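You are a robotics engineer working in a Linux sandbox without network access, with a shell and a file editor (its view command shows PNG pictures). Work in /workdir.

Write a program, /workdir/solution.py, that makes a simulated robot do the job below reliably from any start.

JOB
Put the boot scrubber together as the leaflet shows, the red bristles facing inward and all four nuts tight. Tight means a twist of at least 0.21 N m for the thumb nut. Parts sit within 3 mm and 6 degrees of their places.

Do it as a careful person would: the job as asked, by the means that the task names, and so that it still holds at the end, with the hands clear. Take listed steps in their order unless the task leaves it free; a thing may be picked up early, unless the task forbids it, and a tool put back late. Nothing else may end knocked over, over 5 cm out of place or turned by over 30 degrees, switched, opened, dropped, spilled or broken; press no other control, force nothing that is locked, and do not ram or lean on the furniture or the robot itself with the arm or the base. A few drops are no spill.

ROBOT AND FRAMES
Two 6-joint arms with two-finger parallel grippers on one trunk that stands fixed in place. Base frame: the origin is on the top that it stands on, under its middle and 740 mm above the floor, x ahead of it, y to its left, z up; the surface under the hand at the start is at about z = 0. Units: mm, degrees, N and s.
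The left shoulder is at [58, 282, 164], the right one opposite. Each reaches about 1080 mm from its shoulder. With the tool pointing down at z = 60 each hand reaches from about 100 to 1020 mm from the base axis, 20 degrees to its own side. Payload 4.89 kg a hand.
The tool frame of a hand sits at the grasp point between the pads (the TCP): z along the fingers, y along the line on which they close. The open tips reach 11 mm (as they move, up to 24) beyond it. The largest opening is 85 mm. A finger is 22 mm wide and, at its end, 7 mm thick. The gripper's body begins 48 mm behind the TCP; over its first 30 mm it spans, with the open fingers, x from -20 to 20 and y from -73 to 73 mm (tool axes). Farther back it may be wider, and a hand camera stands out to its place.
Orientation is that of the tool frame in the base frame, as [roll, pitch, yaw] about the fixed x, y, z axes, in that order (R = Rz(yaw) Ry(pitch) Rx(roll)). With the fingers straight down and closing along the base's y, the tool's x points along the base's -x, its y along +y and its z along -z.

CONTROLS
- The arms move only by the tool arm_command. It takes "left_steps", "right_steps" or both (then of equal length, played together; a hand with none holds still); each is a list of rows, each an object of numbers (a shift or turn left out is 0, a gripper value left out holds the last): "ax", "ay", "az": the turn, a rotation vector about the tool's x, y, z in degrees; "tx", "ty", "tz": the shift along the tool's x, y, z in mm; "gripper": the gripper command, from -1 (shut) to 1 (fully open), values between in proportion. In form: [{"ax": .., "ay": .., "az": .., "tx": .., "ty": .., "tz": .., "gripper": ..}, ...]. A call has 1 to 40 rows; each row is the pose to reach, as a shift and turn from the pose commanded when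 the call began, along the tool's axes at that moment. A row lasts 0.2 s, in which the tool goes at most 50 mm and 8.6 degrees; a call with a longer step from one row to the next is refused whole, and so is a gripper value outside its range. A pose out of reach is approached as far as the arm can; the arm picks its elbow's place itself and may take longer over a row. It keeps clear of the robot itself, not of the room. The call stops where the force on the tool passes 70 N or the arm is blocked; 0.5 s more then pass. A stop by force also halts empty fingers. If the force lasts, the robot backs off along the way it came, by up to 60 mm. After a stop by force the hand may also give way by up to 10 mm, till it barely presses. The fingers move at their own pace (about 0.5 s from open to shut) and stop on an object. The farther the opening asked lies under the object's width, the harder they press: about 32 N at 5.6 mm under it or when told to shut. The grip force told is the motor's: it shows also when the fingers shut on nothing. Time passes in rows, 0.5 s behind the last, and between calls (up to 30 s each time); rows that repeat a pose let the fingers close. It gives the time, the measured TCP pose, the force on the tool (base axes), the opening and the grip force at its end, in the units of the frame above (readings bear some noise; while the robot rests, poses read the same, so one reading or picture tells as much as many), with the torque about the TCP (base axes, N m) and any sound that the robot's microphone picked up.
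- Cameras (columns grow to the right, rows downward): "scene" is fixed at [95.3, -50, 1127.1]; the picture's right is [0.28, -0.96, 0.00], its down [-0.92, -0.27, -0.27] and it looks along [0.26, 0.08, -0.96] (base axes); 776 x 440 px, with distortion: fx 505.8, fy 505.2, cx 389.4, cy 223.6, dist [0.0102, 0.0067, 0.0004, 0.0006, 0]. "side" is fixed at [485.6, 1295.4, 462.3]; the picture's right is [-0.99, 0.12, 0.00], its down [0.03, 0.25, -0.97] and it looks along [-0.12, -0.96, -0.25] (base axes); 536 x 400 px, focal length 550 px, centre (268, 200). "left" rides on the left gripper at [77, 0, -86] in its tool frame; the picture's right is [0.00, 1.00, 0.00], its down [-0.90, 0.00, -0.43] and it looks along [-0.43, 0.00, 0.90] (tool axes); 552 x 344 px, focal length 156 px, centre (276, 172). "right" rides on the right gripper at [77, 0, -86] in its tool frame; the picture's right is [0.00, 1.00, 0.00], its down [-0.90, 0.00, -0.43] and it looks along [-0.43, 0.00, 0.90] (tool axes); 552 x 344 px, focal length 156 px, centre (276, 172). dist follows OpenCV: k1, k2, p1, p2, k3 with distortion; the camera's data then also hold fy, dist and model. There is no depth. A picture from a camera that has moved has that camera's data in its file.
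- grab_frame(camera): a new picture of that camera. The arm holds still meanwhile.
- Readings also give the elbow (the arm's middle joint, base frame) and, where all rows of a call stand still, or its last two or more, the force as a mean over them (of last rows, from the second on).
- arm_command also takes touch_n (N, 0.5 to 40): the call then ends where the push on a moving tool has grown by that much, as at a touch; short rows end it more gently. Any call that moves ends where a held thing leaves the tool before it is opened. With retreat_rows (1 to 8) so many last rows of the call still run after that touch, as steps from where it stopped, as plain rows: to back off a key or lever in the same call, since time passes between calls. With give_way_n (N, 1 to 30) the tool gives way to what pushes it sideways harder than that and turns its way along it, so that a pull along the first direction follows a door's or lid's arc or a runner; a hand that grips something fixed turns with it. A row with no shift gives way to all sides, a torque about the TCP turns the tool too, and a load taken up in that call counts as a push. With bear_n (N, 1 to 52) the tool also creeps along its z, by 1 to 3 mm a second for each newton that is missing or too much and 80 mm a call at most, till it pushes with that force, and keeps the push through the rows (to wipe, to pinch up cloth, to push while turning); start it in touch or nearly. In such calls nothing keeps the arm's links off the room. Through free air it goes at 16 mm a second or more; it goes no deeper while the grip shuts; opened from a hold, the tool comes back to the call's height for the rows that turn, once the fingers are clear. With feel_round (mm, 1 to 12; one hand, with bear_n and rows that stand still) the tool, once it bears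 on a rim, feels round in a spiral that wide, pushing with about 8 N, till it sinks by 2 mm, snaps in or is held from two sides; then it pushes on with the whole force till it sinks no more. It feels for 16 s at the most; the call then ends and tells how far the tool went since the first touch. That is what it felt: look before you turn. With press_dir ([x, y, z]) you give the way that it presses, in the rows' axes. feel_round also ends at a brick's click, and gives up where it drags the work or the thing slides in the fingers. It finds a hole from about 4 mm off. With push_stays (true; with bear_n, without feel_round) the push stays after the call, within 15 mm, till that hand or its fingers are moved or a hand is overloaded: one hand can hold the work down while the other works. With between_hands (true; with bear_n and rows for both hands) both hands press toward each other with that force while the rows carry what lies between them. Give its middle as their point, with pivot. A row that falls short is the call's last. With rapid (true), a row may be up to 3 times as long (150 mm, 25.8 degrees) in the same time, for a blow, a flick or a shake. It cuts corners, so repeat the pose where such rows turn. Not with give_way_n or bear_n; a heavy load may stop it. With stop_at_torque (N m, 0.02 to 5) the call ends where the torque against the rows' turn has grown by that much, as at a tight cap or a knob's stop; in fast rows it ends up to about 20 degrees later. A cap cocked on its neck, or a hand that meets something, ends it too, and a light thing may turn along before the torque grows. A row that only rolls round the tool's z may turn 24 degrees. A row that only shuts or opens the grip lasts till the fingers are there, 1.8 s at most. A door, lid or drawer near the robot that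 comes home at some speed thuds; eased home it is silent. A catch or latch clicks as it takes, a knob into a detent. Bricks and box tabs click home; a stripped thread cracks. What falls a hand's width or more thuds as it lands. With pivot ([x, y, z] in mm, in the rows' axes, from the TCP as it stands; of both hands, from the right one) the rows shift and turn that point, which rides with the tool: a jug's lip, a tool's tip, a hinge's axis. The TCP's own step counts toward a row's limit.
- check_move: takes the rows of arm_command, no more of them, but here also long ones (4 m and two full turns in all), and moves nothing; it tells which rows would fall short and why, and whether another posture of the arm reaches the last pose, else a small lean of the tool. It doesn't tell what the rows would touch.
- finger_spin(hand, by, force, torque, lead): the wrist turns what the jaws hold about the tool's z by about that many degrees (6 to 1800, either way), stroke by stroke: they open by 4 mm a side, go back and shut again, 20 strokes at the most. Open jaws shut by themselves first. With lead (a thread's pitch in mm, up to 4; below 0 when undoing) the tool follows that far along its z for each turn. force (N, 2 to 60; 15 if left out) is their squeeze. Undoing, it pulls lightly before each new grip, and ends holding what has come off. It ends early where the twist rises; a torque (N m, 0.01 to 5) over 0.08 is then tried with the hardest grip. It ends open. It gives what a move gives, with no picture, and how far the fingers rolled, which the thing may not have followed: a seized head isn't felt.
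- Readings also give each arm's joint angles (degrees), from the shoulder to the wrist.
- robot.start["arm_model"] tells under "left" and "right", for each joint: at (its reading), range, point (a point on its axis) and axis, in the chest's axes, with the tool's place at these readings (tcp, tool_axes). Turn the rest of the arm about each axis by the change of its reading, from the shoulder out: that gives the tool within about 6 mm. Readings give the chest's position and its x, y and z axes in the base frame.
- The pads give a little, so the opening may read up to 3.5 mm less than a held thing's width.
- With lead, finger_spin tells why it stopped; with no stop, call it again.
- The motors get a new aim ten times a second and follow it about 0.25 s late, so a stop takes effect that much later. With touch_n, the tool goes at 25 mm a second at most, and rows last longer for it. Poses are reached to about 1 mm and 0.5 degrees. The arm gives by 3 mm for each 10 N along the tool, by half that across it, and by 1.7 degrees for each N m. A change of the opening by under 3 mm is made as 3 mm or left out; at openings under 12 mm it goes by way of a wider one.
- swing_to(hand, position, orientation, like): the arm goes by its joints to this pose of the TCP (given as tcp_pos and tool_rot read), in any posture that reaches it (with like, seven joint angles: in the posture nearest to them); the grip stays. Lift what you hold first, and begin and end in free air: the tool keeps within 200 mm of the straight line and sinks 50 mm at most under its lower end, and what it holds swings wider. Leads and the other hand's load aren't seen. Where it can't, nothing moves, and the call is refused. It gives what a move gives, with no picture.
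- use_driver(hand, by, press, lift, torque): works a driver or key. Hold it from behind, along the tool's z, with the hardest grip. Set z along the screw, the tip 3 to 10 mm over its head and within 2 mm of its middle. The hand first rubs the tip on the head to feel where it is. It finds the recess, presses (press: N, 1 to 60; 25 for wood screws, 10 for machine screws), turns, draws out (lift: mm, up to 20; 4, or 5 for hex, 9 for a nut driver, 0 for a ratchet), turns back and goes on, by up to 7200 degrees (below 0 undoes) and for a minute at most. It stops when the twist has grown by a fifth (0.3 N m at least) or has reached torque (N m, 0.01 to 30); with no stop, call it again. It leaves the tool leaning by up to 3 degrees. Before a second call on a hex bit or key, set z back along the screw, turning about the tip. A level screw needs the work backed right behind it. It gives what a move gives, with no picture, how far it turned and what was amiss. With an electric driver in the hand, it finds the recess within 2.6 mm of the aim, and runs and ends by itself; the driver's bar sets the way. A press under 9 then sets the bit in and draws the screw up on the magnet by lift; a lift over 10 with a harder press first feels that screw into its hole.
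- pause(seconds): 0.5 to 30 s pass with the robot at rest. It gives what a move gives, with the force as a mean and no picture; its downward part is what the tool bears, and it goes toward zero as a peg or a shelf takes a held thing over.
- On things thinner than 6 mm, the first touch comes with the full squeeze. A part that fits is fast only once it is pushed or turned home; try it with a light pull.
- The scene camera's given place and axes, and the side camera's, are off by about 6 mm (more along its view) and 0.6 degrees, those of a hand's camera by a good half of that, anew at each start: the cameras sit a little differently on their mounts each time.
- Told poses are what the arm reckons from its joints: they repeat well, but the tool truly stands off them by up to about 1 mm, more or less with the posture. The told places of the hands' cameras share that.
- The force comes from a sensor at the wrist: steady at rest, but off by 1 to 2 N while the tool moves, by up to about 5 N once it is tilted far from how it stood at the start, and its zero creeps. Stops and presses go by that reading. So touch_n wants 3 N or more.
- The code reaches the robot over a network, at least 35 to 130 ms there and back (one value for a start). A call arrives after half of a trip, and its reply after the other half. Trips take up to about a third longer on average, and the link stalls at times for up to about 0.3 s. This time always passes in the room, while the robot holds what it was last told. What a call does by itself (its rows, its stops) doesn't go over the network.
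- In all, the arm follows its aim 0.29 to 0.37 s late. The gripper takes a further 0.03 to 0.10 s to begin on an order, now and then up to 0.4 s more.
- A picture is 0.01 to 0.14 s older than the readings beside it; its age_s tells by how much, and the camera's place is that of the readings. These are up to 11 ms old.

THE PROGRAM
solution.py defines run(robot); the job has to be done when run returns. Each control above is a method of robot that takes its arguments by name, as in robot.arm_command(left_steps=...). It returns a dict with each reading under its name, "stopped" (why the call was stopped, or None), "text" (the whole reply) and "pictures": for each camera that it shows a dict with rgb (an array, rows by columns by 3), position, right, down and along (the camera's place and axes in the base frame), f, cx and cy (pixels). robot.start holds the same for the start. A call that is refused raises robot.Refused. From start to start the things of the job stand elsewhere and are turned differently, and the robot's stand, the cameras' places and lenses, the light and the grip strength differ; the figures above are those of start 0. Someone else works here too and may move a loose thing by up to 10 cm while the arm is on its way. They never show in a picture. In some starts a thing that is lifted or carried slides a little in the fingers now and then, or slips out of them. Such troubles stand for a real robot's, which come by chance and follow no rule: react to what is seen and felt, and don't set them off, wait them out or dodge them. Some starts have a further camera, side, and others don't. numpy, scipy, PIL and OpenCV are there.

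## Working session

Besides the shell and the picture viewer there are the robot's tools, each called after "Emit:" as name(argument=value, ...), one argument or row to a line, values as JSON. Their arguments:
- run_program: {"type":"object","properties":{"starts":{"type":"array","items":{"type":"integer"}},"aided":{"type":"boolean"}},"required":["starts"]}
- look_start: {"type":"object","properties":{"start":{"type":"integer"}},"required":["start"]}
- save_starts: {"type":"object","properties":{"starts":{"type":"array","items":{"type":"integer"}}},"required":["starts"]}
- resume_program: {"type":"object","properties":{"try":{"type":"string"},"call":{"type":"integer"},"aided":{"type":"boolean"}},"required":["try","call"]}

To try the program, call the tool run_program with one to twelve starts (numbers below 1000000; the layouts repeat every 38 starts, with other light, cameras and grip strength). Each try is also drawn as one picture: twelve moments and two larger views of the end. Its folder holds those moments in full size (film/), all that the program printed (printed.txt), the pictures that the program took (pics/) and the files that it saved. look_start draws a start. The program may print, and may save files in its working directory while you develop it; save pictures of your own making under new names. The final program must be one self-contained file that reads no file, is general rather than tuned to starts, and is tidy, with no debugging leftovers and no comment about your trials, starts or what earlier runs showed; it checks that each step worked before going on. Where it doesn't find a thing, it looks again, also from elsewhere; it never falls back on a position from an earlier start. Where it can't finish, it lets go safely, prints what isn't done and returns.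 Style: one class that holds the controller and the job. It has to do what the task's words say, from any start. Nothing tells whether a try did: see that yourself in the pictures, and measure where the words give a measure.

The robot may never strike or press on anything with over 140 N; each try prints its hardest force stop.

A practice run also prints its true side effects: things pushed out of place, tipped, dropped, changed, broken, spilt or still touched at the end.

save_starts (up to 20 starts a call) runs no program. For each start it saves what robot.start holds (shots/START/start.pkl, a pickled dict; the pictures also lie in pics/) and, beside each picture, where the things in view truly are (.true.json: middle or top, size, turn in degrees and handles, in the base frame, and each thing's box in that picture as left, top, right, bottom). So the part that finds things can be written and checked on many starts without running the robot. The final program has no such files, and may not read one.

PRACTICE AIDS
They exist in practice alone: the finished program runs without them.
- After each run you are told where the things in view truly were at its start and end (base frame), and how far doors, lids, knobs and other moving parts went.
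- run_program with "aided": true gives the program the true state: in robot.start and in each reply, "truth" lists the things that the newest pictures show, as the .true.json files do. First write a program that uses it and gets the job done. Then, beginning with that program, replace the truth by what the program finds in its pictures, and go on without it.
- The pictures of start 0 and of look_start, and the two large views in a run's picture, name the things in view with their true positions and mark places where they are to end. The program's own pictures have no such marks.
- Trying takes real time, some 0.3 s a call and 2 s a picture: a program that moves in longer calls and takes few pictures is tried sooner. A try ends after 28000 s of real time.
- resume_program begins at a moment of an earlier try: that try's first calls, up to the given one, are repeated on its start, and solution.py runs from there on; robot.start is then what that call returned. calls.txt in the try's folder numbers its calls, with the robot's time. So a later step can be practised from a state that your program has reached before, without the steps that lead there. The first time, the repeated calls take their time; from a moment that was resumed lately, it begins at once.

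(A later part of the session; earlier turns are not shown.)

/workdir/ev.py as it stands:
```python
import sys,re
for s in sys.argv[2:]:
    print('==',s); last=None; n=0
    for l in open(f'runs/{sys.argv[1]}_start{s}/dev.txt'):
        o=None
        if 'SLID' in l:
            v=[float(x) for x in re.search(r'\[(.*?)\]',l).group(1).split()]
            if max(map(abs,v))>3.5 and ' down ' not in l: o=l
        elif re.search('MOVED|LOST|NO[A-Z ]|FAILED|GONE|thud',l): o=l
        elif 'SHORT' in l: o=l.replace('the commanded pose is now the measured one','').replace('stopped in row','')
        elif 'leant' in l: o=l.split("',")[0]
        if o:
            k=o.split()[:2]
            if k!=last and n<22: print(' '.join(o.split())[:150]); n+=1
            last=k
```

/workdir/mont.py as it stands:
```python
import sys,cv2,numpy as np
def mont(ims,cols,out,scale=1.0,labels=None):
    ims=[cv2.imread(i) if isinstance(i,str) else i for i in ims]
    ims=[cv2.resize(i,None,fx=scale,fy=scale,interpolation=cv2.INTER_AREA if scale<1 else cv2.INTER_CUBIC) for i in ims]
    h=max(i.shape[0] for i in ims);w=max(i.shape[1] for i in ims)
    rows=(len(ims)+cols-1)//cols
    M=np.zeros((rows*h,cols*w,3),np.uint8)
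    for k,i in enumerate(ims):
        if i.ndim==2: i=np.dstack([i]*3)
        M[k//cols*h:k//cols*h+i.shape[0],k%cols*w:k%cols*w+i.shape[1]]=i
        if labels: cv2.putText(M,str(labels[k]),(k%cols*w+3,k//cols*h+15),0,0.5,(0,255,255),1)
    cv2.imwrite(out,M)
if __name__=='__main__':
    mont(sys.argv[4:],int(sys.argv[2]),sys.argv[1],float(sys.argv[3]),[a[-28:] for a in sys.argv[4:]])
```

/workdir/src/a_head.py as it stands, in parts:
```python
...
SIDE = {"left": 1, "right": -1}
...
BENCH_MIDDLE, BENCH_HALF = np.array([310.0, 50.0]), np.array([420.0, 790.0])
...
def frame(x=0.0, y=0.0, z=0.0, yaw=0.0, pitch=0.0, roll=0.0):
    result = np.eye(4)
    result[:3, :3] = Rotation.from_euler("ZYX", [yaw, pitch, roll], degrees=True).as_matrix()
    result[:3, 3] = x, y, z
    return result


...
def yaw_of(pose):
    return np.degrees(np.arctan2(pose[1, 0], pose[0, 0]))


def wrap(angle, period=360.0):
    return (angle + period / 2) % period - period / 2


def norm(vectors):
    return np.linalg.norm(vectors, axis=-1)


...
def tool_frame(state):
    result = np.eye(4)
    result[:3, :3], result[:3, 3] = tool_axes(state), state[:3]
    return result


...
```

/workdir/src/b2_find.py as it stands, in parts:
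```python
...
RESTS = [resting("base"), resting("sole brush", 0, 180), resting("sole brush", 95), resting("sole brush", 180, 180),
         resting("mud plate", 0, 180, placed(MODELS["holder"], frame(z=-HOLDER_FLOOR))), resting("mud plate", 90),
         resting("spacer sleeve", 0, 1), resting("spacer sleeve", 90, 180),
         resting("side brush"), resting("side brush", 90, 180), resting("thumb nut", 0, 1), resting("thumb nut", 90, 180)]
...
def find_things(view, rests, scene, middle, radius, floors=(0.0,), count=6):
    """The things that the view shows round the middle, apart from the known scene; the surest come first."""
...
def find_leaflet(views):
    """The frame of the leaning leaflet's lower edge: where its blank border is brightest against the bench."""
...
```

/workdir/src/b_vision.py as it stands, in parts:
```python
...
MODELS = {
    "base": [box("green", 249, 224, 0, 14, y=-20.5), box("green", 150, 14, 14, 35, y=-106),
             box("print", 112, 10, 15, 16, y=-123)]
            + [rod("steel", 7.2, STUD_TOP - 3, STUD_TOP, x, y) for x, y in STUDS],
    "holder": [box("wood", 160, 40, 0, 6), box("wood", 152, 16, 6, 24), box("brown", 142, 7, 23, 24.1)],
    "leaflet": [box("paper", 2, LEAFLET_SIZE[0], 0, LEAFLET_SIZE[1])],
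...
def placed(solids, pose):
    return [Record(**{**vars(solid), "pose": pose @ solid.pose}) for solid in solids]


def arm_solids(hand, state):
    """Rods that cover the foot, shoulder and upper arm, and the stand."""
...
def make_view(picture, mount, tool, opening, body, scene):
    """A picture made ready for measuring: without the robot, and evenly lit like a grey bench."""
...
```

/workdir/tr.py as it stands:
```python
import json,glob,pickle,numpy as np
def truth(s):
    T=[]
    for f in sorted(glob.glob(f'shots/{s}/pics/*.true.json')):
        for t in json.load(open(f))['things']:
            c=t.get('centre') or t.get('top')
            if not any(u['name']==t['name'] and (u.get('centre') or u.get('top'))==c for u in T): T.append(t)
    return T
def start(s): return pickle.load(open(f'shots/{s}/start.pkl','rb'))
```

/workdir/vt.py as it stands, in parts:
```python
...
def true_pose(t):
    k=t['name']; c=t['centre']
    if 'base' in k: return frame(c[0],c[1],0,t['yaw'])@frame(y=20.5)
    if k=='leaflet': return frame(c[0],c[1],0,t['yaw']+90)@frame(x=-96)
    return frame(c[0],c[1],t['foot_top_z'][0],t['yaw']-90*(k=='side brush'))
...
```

View /workdir/v/a.png

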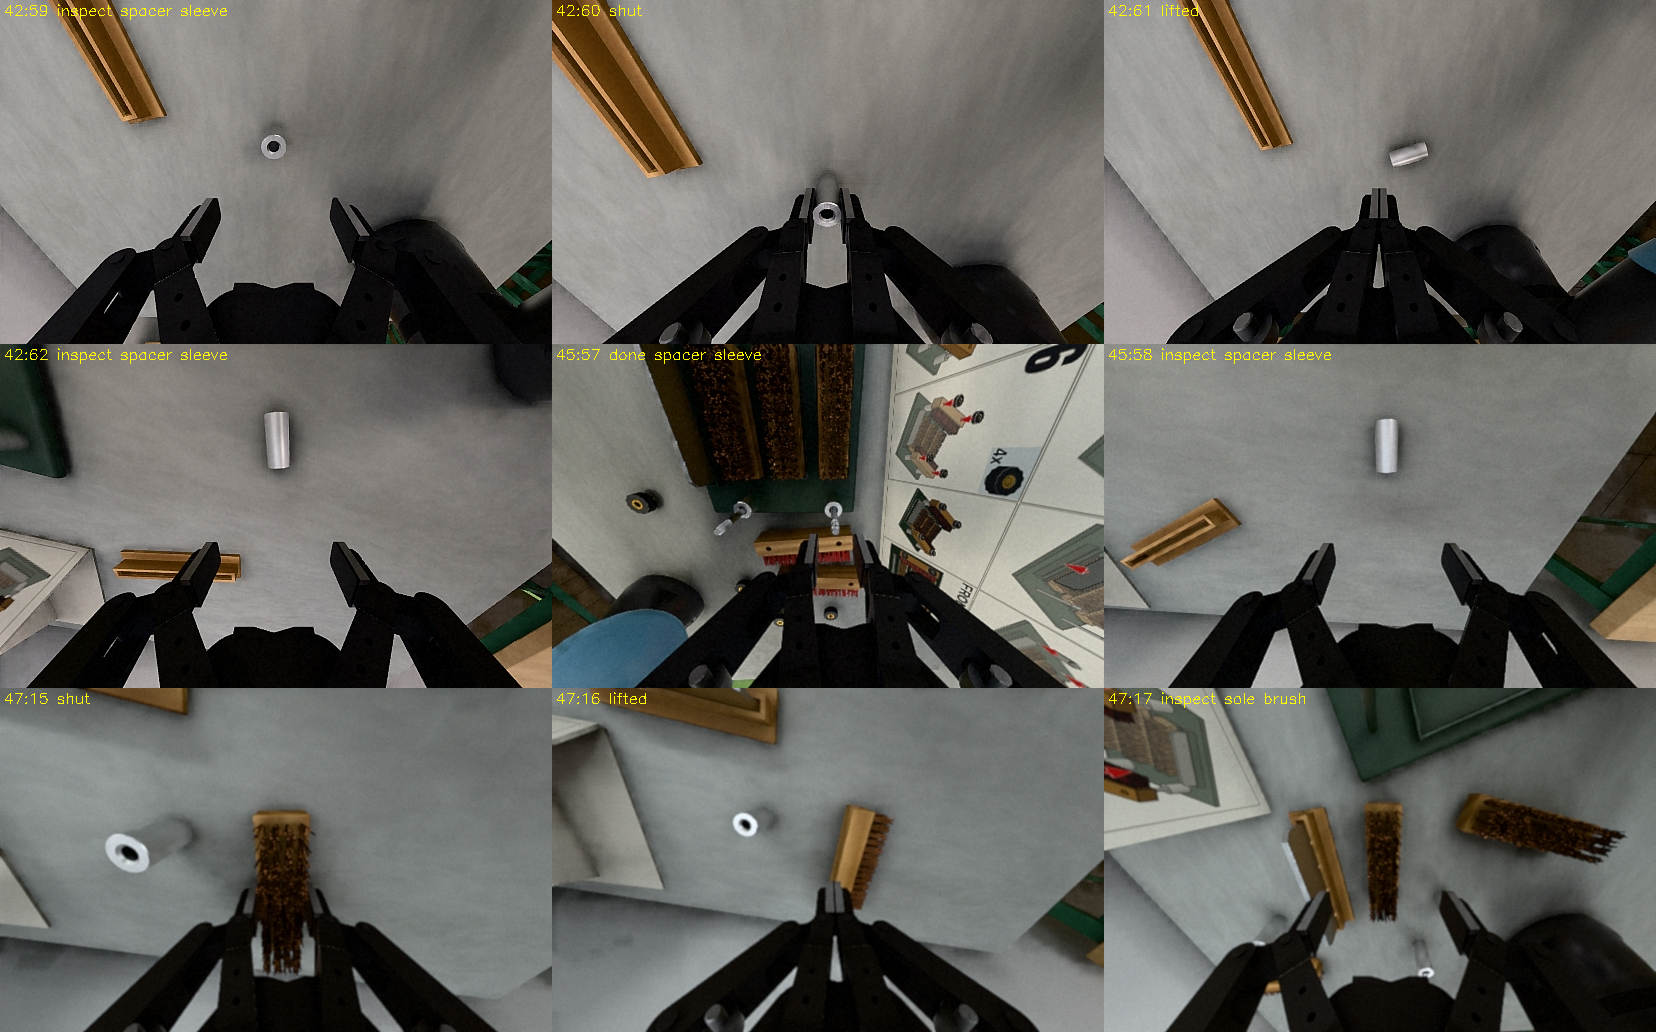

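```bash
cd /workdir && cat > /tmp/a.py <<'E'
exec(open('vt.py').read())
from multiprocessing import Pool
from tr import *
def one(s):
    st=start(s); B=[true_pose(t) for t in truth(s) if 'base' in t['name']][0]
    S={h:np.r_[st[h+'_tcp_pos'],0,0,0] for h in SIDE}; body=sum([arm_solids(h,S[h]) for h in SIDE],[])
    V=[make_view(st['pictures'][c],np.zeros(6),tool_frame(S[h]),85,body,[]) for c,h in (('left','left'),('right','right'),('scene','left'))]
    sc,f=find_leaflet(V[:2]); o=[]
    for v in V:
        r=find_things(v,RESTS[:1],placed(MODELS['leaflet'],f@frame(pitch=27)),BENCH_MIDDLE,330,count=2)
        o.append(f"{r[0].score:.2f}/{norm((r[0].pose-B)[:2,3]):.0f}/{wrap(yaw_of(r[0].pose)-yaw_of(B)):.0f}" if r else '-')
    rot=max(abs(wrap(np.array(st[h+'_tool_rot'])-[180,0,180])).max() for h in SIDE)
    return f"{s}: "+' '.join(o)+(' ROT' if rot>1 else '')
print(' | '.join(Pool(2).map(one,range(38))))
for s in (0,1,10):
    st=start(s)
    for h in SIDE: p=st['pictures'][h]; print(np.array(p['position'])-st[h+'_tcp_pos'],p['along'],st[h+'_tcp_pos'],st[h+'_joint angles'])
E
python /tmp/a.py; grep -h -i -A1 "rolled" runs/00[1-8]*/printed.txt | cut -c1-400 | sort | uniq | head -8; python ev.py 009 38 39 40 41 42 43 44 45 46 47 49 | grep -E "==|LOST|SLID" | cut -c1-110
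```

```text
0: 0.64/1/-0 0.72/9/-0 0.77/4/-1 | 1: 0.52/4/-0 - 0.77/18/0 | 2: - 0.62/8/0 0.60/3/-0 | 3: 0.48/3/-1 - 0.84/13/-0 | 4: 0.48/6/1 - 0.78/16/-0 | 5: 0.40/17/-3 0.66/4/-0 0.51/5/-0 | 6: 0.61/5/-1 0.76/6/-0 0.80/12/-0 | 7: 0.66/8/-0 0.70/5/-0 0.67/18/-1 | 8: 0.55/8/-1 - 0.80/6/0 | 9: - - 0.76/25/0 | 10: 0.71/3/0 0.65/6/-2 - | 11: 0.42/4/-1 - 0.78/8/-0 | 12: - 0.63/6/-3 0.77/11/-1 | 13: 0.69/13/-0 0.64/10/-2 0.83/12/0 | 14: 0.69/5/-0 0.65/3/-1 0.79/9/-0 | 15: - - 0.78/9/-0 | 16: 0.41/1/0 - 0.77/5/-0 | 17: - - 0.80/3/1 | 18: - - 0.77/8/-1 | 19: 0.55/1/-0 0.61/0/0 0.75/11/-0 | 20: 0.53/11/0 - 0.79/12/-0 | 21: 0.58/2/-0 - 0.74/11/-0 | 22: 0.53/7/0 0.69/5/1 0.73/6/1 | 23: 0.58/7/-0 0.73/6/-1 0.74/12/0 | 24: - - 0.81/4/-0 | 25: 0.51/4/-1 - 0.72/14/1 | 26: 0.48/10/-2 - 0.72/11/1 | 27: 0.46/8/0 0.71/7/0 0.81/11/1 | 28: - 0.69/6/-0 0.76/9/0 | 29: 0.45/6/-2 - 0.82/13/1 | 30: - - 0.78/9/0 | 31: 0.57/4/-0 - 0.71/10/0 | 32: 0.61/4/0 - 0.80/1/-0 | 33: 0.74/4/-0 0.54/11/-0 - | 34: - 0.80/2/-0 0.79/10/-1 | 35: - - 0.68/4/-1 | 36: 0.66/2/-1 - 0.83/9/-0 | 37: 0.66/8/-1 0.69/1/-1 0.77/4/-1
[-77.5  -0.8  85.7] [ 0.43 -0.   -0.9 ] [541.2, 279.8, 383.1] [0.7, -1.0, 0.0, 85.7, 84.7, 90.0, 0.7]
[-76.3   0.3  86.6] [ 0.43  0.   -0.9 ] [534.1, -171.7, 338.2] [13.1, 3.5, 0.0, 87.6, 91.2, 90.0, 13.1]
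[-77.2  -0.9  86.2] [ 0.43  0.   -0.9 ] [487.1, 278.7, 321.2] [1.0, -8.4, 0.0, 101.5, 93.1, 90.0, 1.0]
[-76.3   0.   86.6] [ 0.43  0.   -0.9 ] [592.7, -281.8, 359.5] [0.4, 5.7, 0.0, 82.2, 87.8, 90.0, 0.4]
[-77.1  -0.7  85.8] [ 0.43 -0.   -0.9 ] [255.4, 292.7, 324.0] [-2.0, -43.1, 0.0, 119.6, 76.5, 90.0, -2.0]
[-76.4   0.2  86.6] [ 0.43 -0.   -0.9 ] [383.5, 63.3, 330.6] [42.9, 10.0, 0.0, 81.4, 91.5, 90.0, 42.9]
   >> time: 172.6 | right_tcp_pos: [342.2, 84.4, 131.9] | right_tool_rot: [179.5, 0.2, 180.0] | right_force: [-0.3, -0.2, 0.5] | right_mean force: [-0.25, 0.02, 0.47] | right_moment: [0.04, -0.03, 0.02] | right_gripper_width: 48.8 | right_grip_force: 0.1 | right_joint angles: [47.3, 16.7, 0.0, 103.7, 120.8, 89.8, 47.4] | fingers rolled: 360.0 | strokes: 4 KEYS ['stopped', 'text', 'time', 'fingers 
   >> time: 234.8 | right_tcp_pos: [342.3, 84.7, 128.4] | right_tool_rot: [179.4, -0.4, 80.0] | right_force: [-0.2, -0.2, 1.5] | right_mean force: [-0.15, -0.4, 1.54] | right_moment: [0.04, -0.03, 0.01] | right_gripper_width: 48.8 | right_grip_force: 0.0 | right_joint angles: [47.5, 16.9, 0.0, 104.0, 121.6, 90.3, 147.5] | fingers rolled: 1000.0 | strokes: 7 KEYS ['stopped', 'text', 'time', 'finger
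   >> time: 306.8 | right_tcp_pos: [341.7, 84.3, 124.5] | right_tool_rot: [-179.6, 0.7, -143.6] | right_force: [0.1, 0.4, 1.3] | right_mean force: [0.03, 0.45, 1.13] | right_moment: [-0.06, 0.01, 0.01] | right_gripper_width: 48.8 | right_grip_force: 0.0 | right_joint angles: [47.6, 17.2, 0.0, 104.3, 122.1, 90.5, 11.3] | fingers rolled: 794.0 | strokes: 7 | stopped: the twist at the wrist rose to t
TRUTH [([392.0, -10.0, 57.0], -83.0, 0, [0.0, 114.0]), ([87.0, -144.0, 10.0], 69.0, 0, [0.0, 19.0]), ([576.0, -390.0, 10.0], 50.0, 0, [0.0, 19.0]), ([342.0, 84.0, 107.0], 172.0, 0, [98.0, 117.0]), ([303.0, -463.0, 10.0], -107.0, 0, [0.0, 19.0])]
TRUTH [([392.0, -10.0, 57.0], -83.0, 0, [0.0, 114.0]), ([87.0, -144.0, 10.0], 69.0, 0, [0.0, 19.0]), ([576.0, -390.0, 10.0], 50.0, 0, [0.0, 19.0]), ([342.0, 85.0, 110.0], -97.0, 0, [101.0, 120.0]), ([303.0, -463.0, 10.0], -107.0, 0, [0.0, 19.0])]
TRUTH [([392.0, -10.0, 57.0], -83.0, 0, [0.0, 114.0]), ([87.0, -144.0, 10.0], 69.0, 0, [0.0, 19.0]), ([576.0, -390.0, 10.0], 50.0, 0, [0.0, 19.0]), ([343.0, 85.0, 114.0], -178.0, 0, [104.0, 123.0]), ([303.0, -463.0, 10.0], -107.0, 0, [0.0, 19.0])]
== 38
== 39
== 40
24 SLID aside sole brush [-7.8 -0.9 15.6] tilt 24 [20.0, 114.0] w 36.4 43.1
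81 SLID over side brush [ 0.4 -0.2 12.4] tilt 0 [116.0, 153.0] w 54.0 42.8
87 SLID over side brush [ 11. 20.9 102.7] tilt 2 [61.0, 99.0] w 0.0 31.2
96 SLID shut thumb nut [-61.5 73. -0.3] tilt 0 [0.0, 19.0] w 0.0 35.1
97 SLID lifted thumb nut [-61.3 73.1 69.6] tilt 0 [0.0, 19.0] w 51.2 0.1
== 41
18 SLID over sole brush [ 0.3 -0.3 4.8] tilt 0 [35.0, 81.0] w 36.0 24.4
104 SLID shut thumb nut [ 21.7 -48.3 12.5] tilt 0 [0.0, 19.0] w 0.0 19.8
105 SLID lifted thumb nut [ 16.3 -48.8 81. ] tilt 0 [0.0, 19.0] w 51.1 0.0
== 42
39 SLID over mud plate [ 0.2 -0.7 6.2] tilt 0 [139.0, 192.0] w 4.8 21.4
62 SLID lifted spacer sleeve [ 8.1 36.6 83.3] tilt 90 [-4.0, 24.0] w 0.0 18.5
64 SLID shut spacer sleeve [0.2 3.8 9.1] tilt 90 [-4.0, 24.0] w 0.0 16.1
65 SLID lifted spacer sleeve [-0.2 3.1 79.4] tilt 90 [-4.0, 25.0] w 0.0 15.4
== 43
17 SLID lifted sole brush [ 2.4 -5.5 69.3] tilt 0 [0.0, 45.0] w 0.0 31.8
39 SLID over mud plate [0.2 0.4 6.3] tilt 0 [45.0, 97.0] w 4.7 36.6
44 SLID lifted spacer sleeve [ 1.4 0.4 11. ] tilt 0 [59.0, 105.0] w 22.1 38.5
45 SLID over spacer sleeve [ 1. -0.2 11.5] tilt 0 [118.0, 164.0] w 22.1 38.5
56 SLID lifted spacer sleeve [-0.1 0.1 8.8] tilt 1 [61.0, 107.0] w 22.1 38.7
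57 SLID over spacer sleeve [0. 0.5 9.2] tilt 1 [120.0, 167.0] w 22.1 38.9
83 SLID shut thumb nut [ 67.1 -29.1 -0.3] tilt 0 [0.0, 19.0] w 0.0 31.5
84 SLID lifted thumb nut [ 67. -29.1 69.8] tilt 0 [0.0, 19.0] w 51.2 0.1
99 LOST lifted thumb nut
== 44
== 45
24 SLID over sole brush [ 0.6 -0.1 11. ] tilt 0 [28.0, 73.0] w 32.0 25.5
52 SLID lifted spacer sleeve [ -9.3 -37.7 82.8] tilt 90 [-4.0, 25.0] w 0.0 18.1
60 SLID shut spacer sleeve [-0.5 -0.2 10. ] tilt 90 [-4.0, 25.0] w 0.0 20.2
61 SLID lifted spacer sleeve [-0.5 -0.3 80.4] tilt 90 [-4.0, 25.0] w 0.0 20.6
100 SLID over thumb nut [ 0.2 1. -4.2] tilt 0 [135.0, 154.0] w 31.7 25.9
== 46
29 SLID lifted sole brush [ 2.5 0.5 70. ] tilt 0 [0.0, 45.0] w 0.0 22.0
49 SLID lifted spacer sleeve [-24.2 37.1 82.4] tilt 90 [-4.0, 25.0] w 0.0 20.6
69 SLID shut spacer sleeve [ 0.3 -0.3 9.6] tilt 90 [-4.0, 24.0] w 0.0 20.2
70 SLID lifted spacer sleeve [ 0.5 -0.8 79.3] tilt 90 [-4.0, 25.0] w 0.0 21.6
84 SLID lifted side brush [-0. -4.8 69.9] tilt 0 [0.0, 36.0] w 0.0 19.4
88 SLID over side brush [0.7 0.5 6.5] tilt 0 [122.0, 158.0] w 54.0 26.5
== 47
17 SLID lifted sole brush [-5.7 27.7 73.5] tilt 96 [-1.0, 39.0] w 0.0 31.1
== 49
30 SLID aside sole brush [-5.1 0.1 7. ] tilt 9 [45.0, 110.0] w 36.1 26.2
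```

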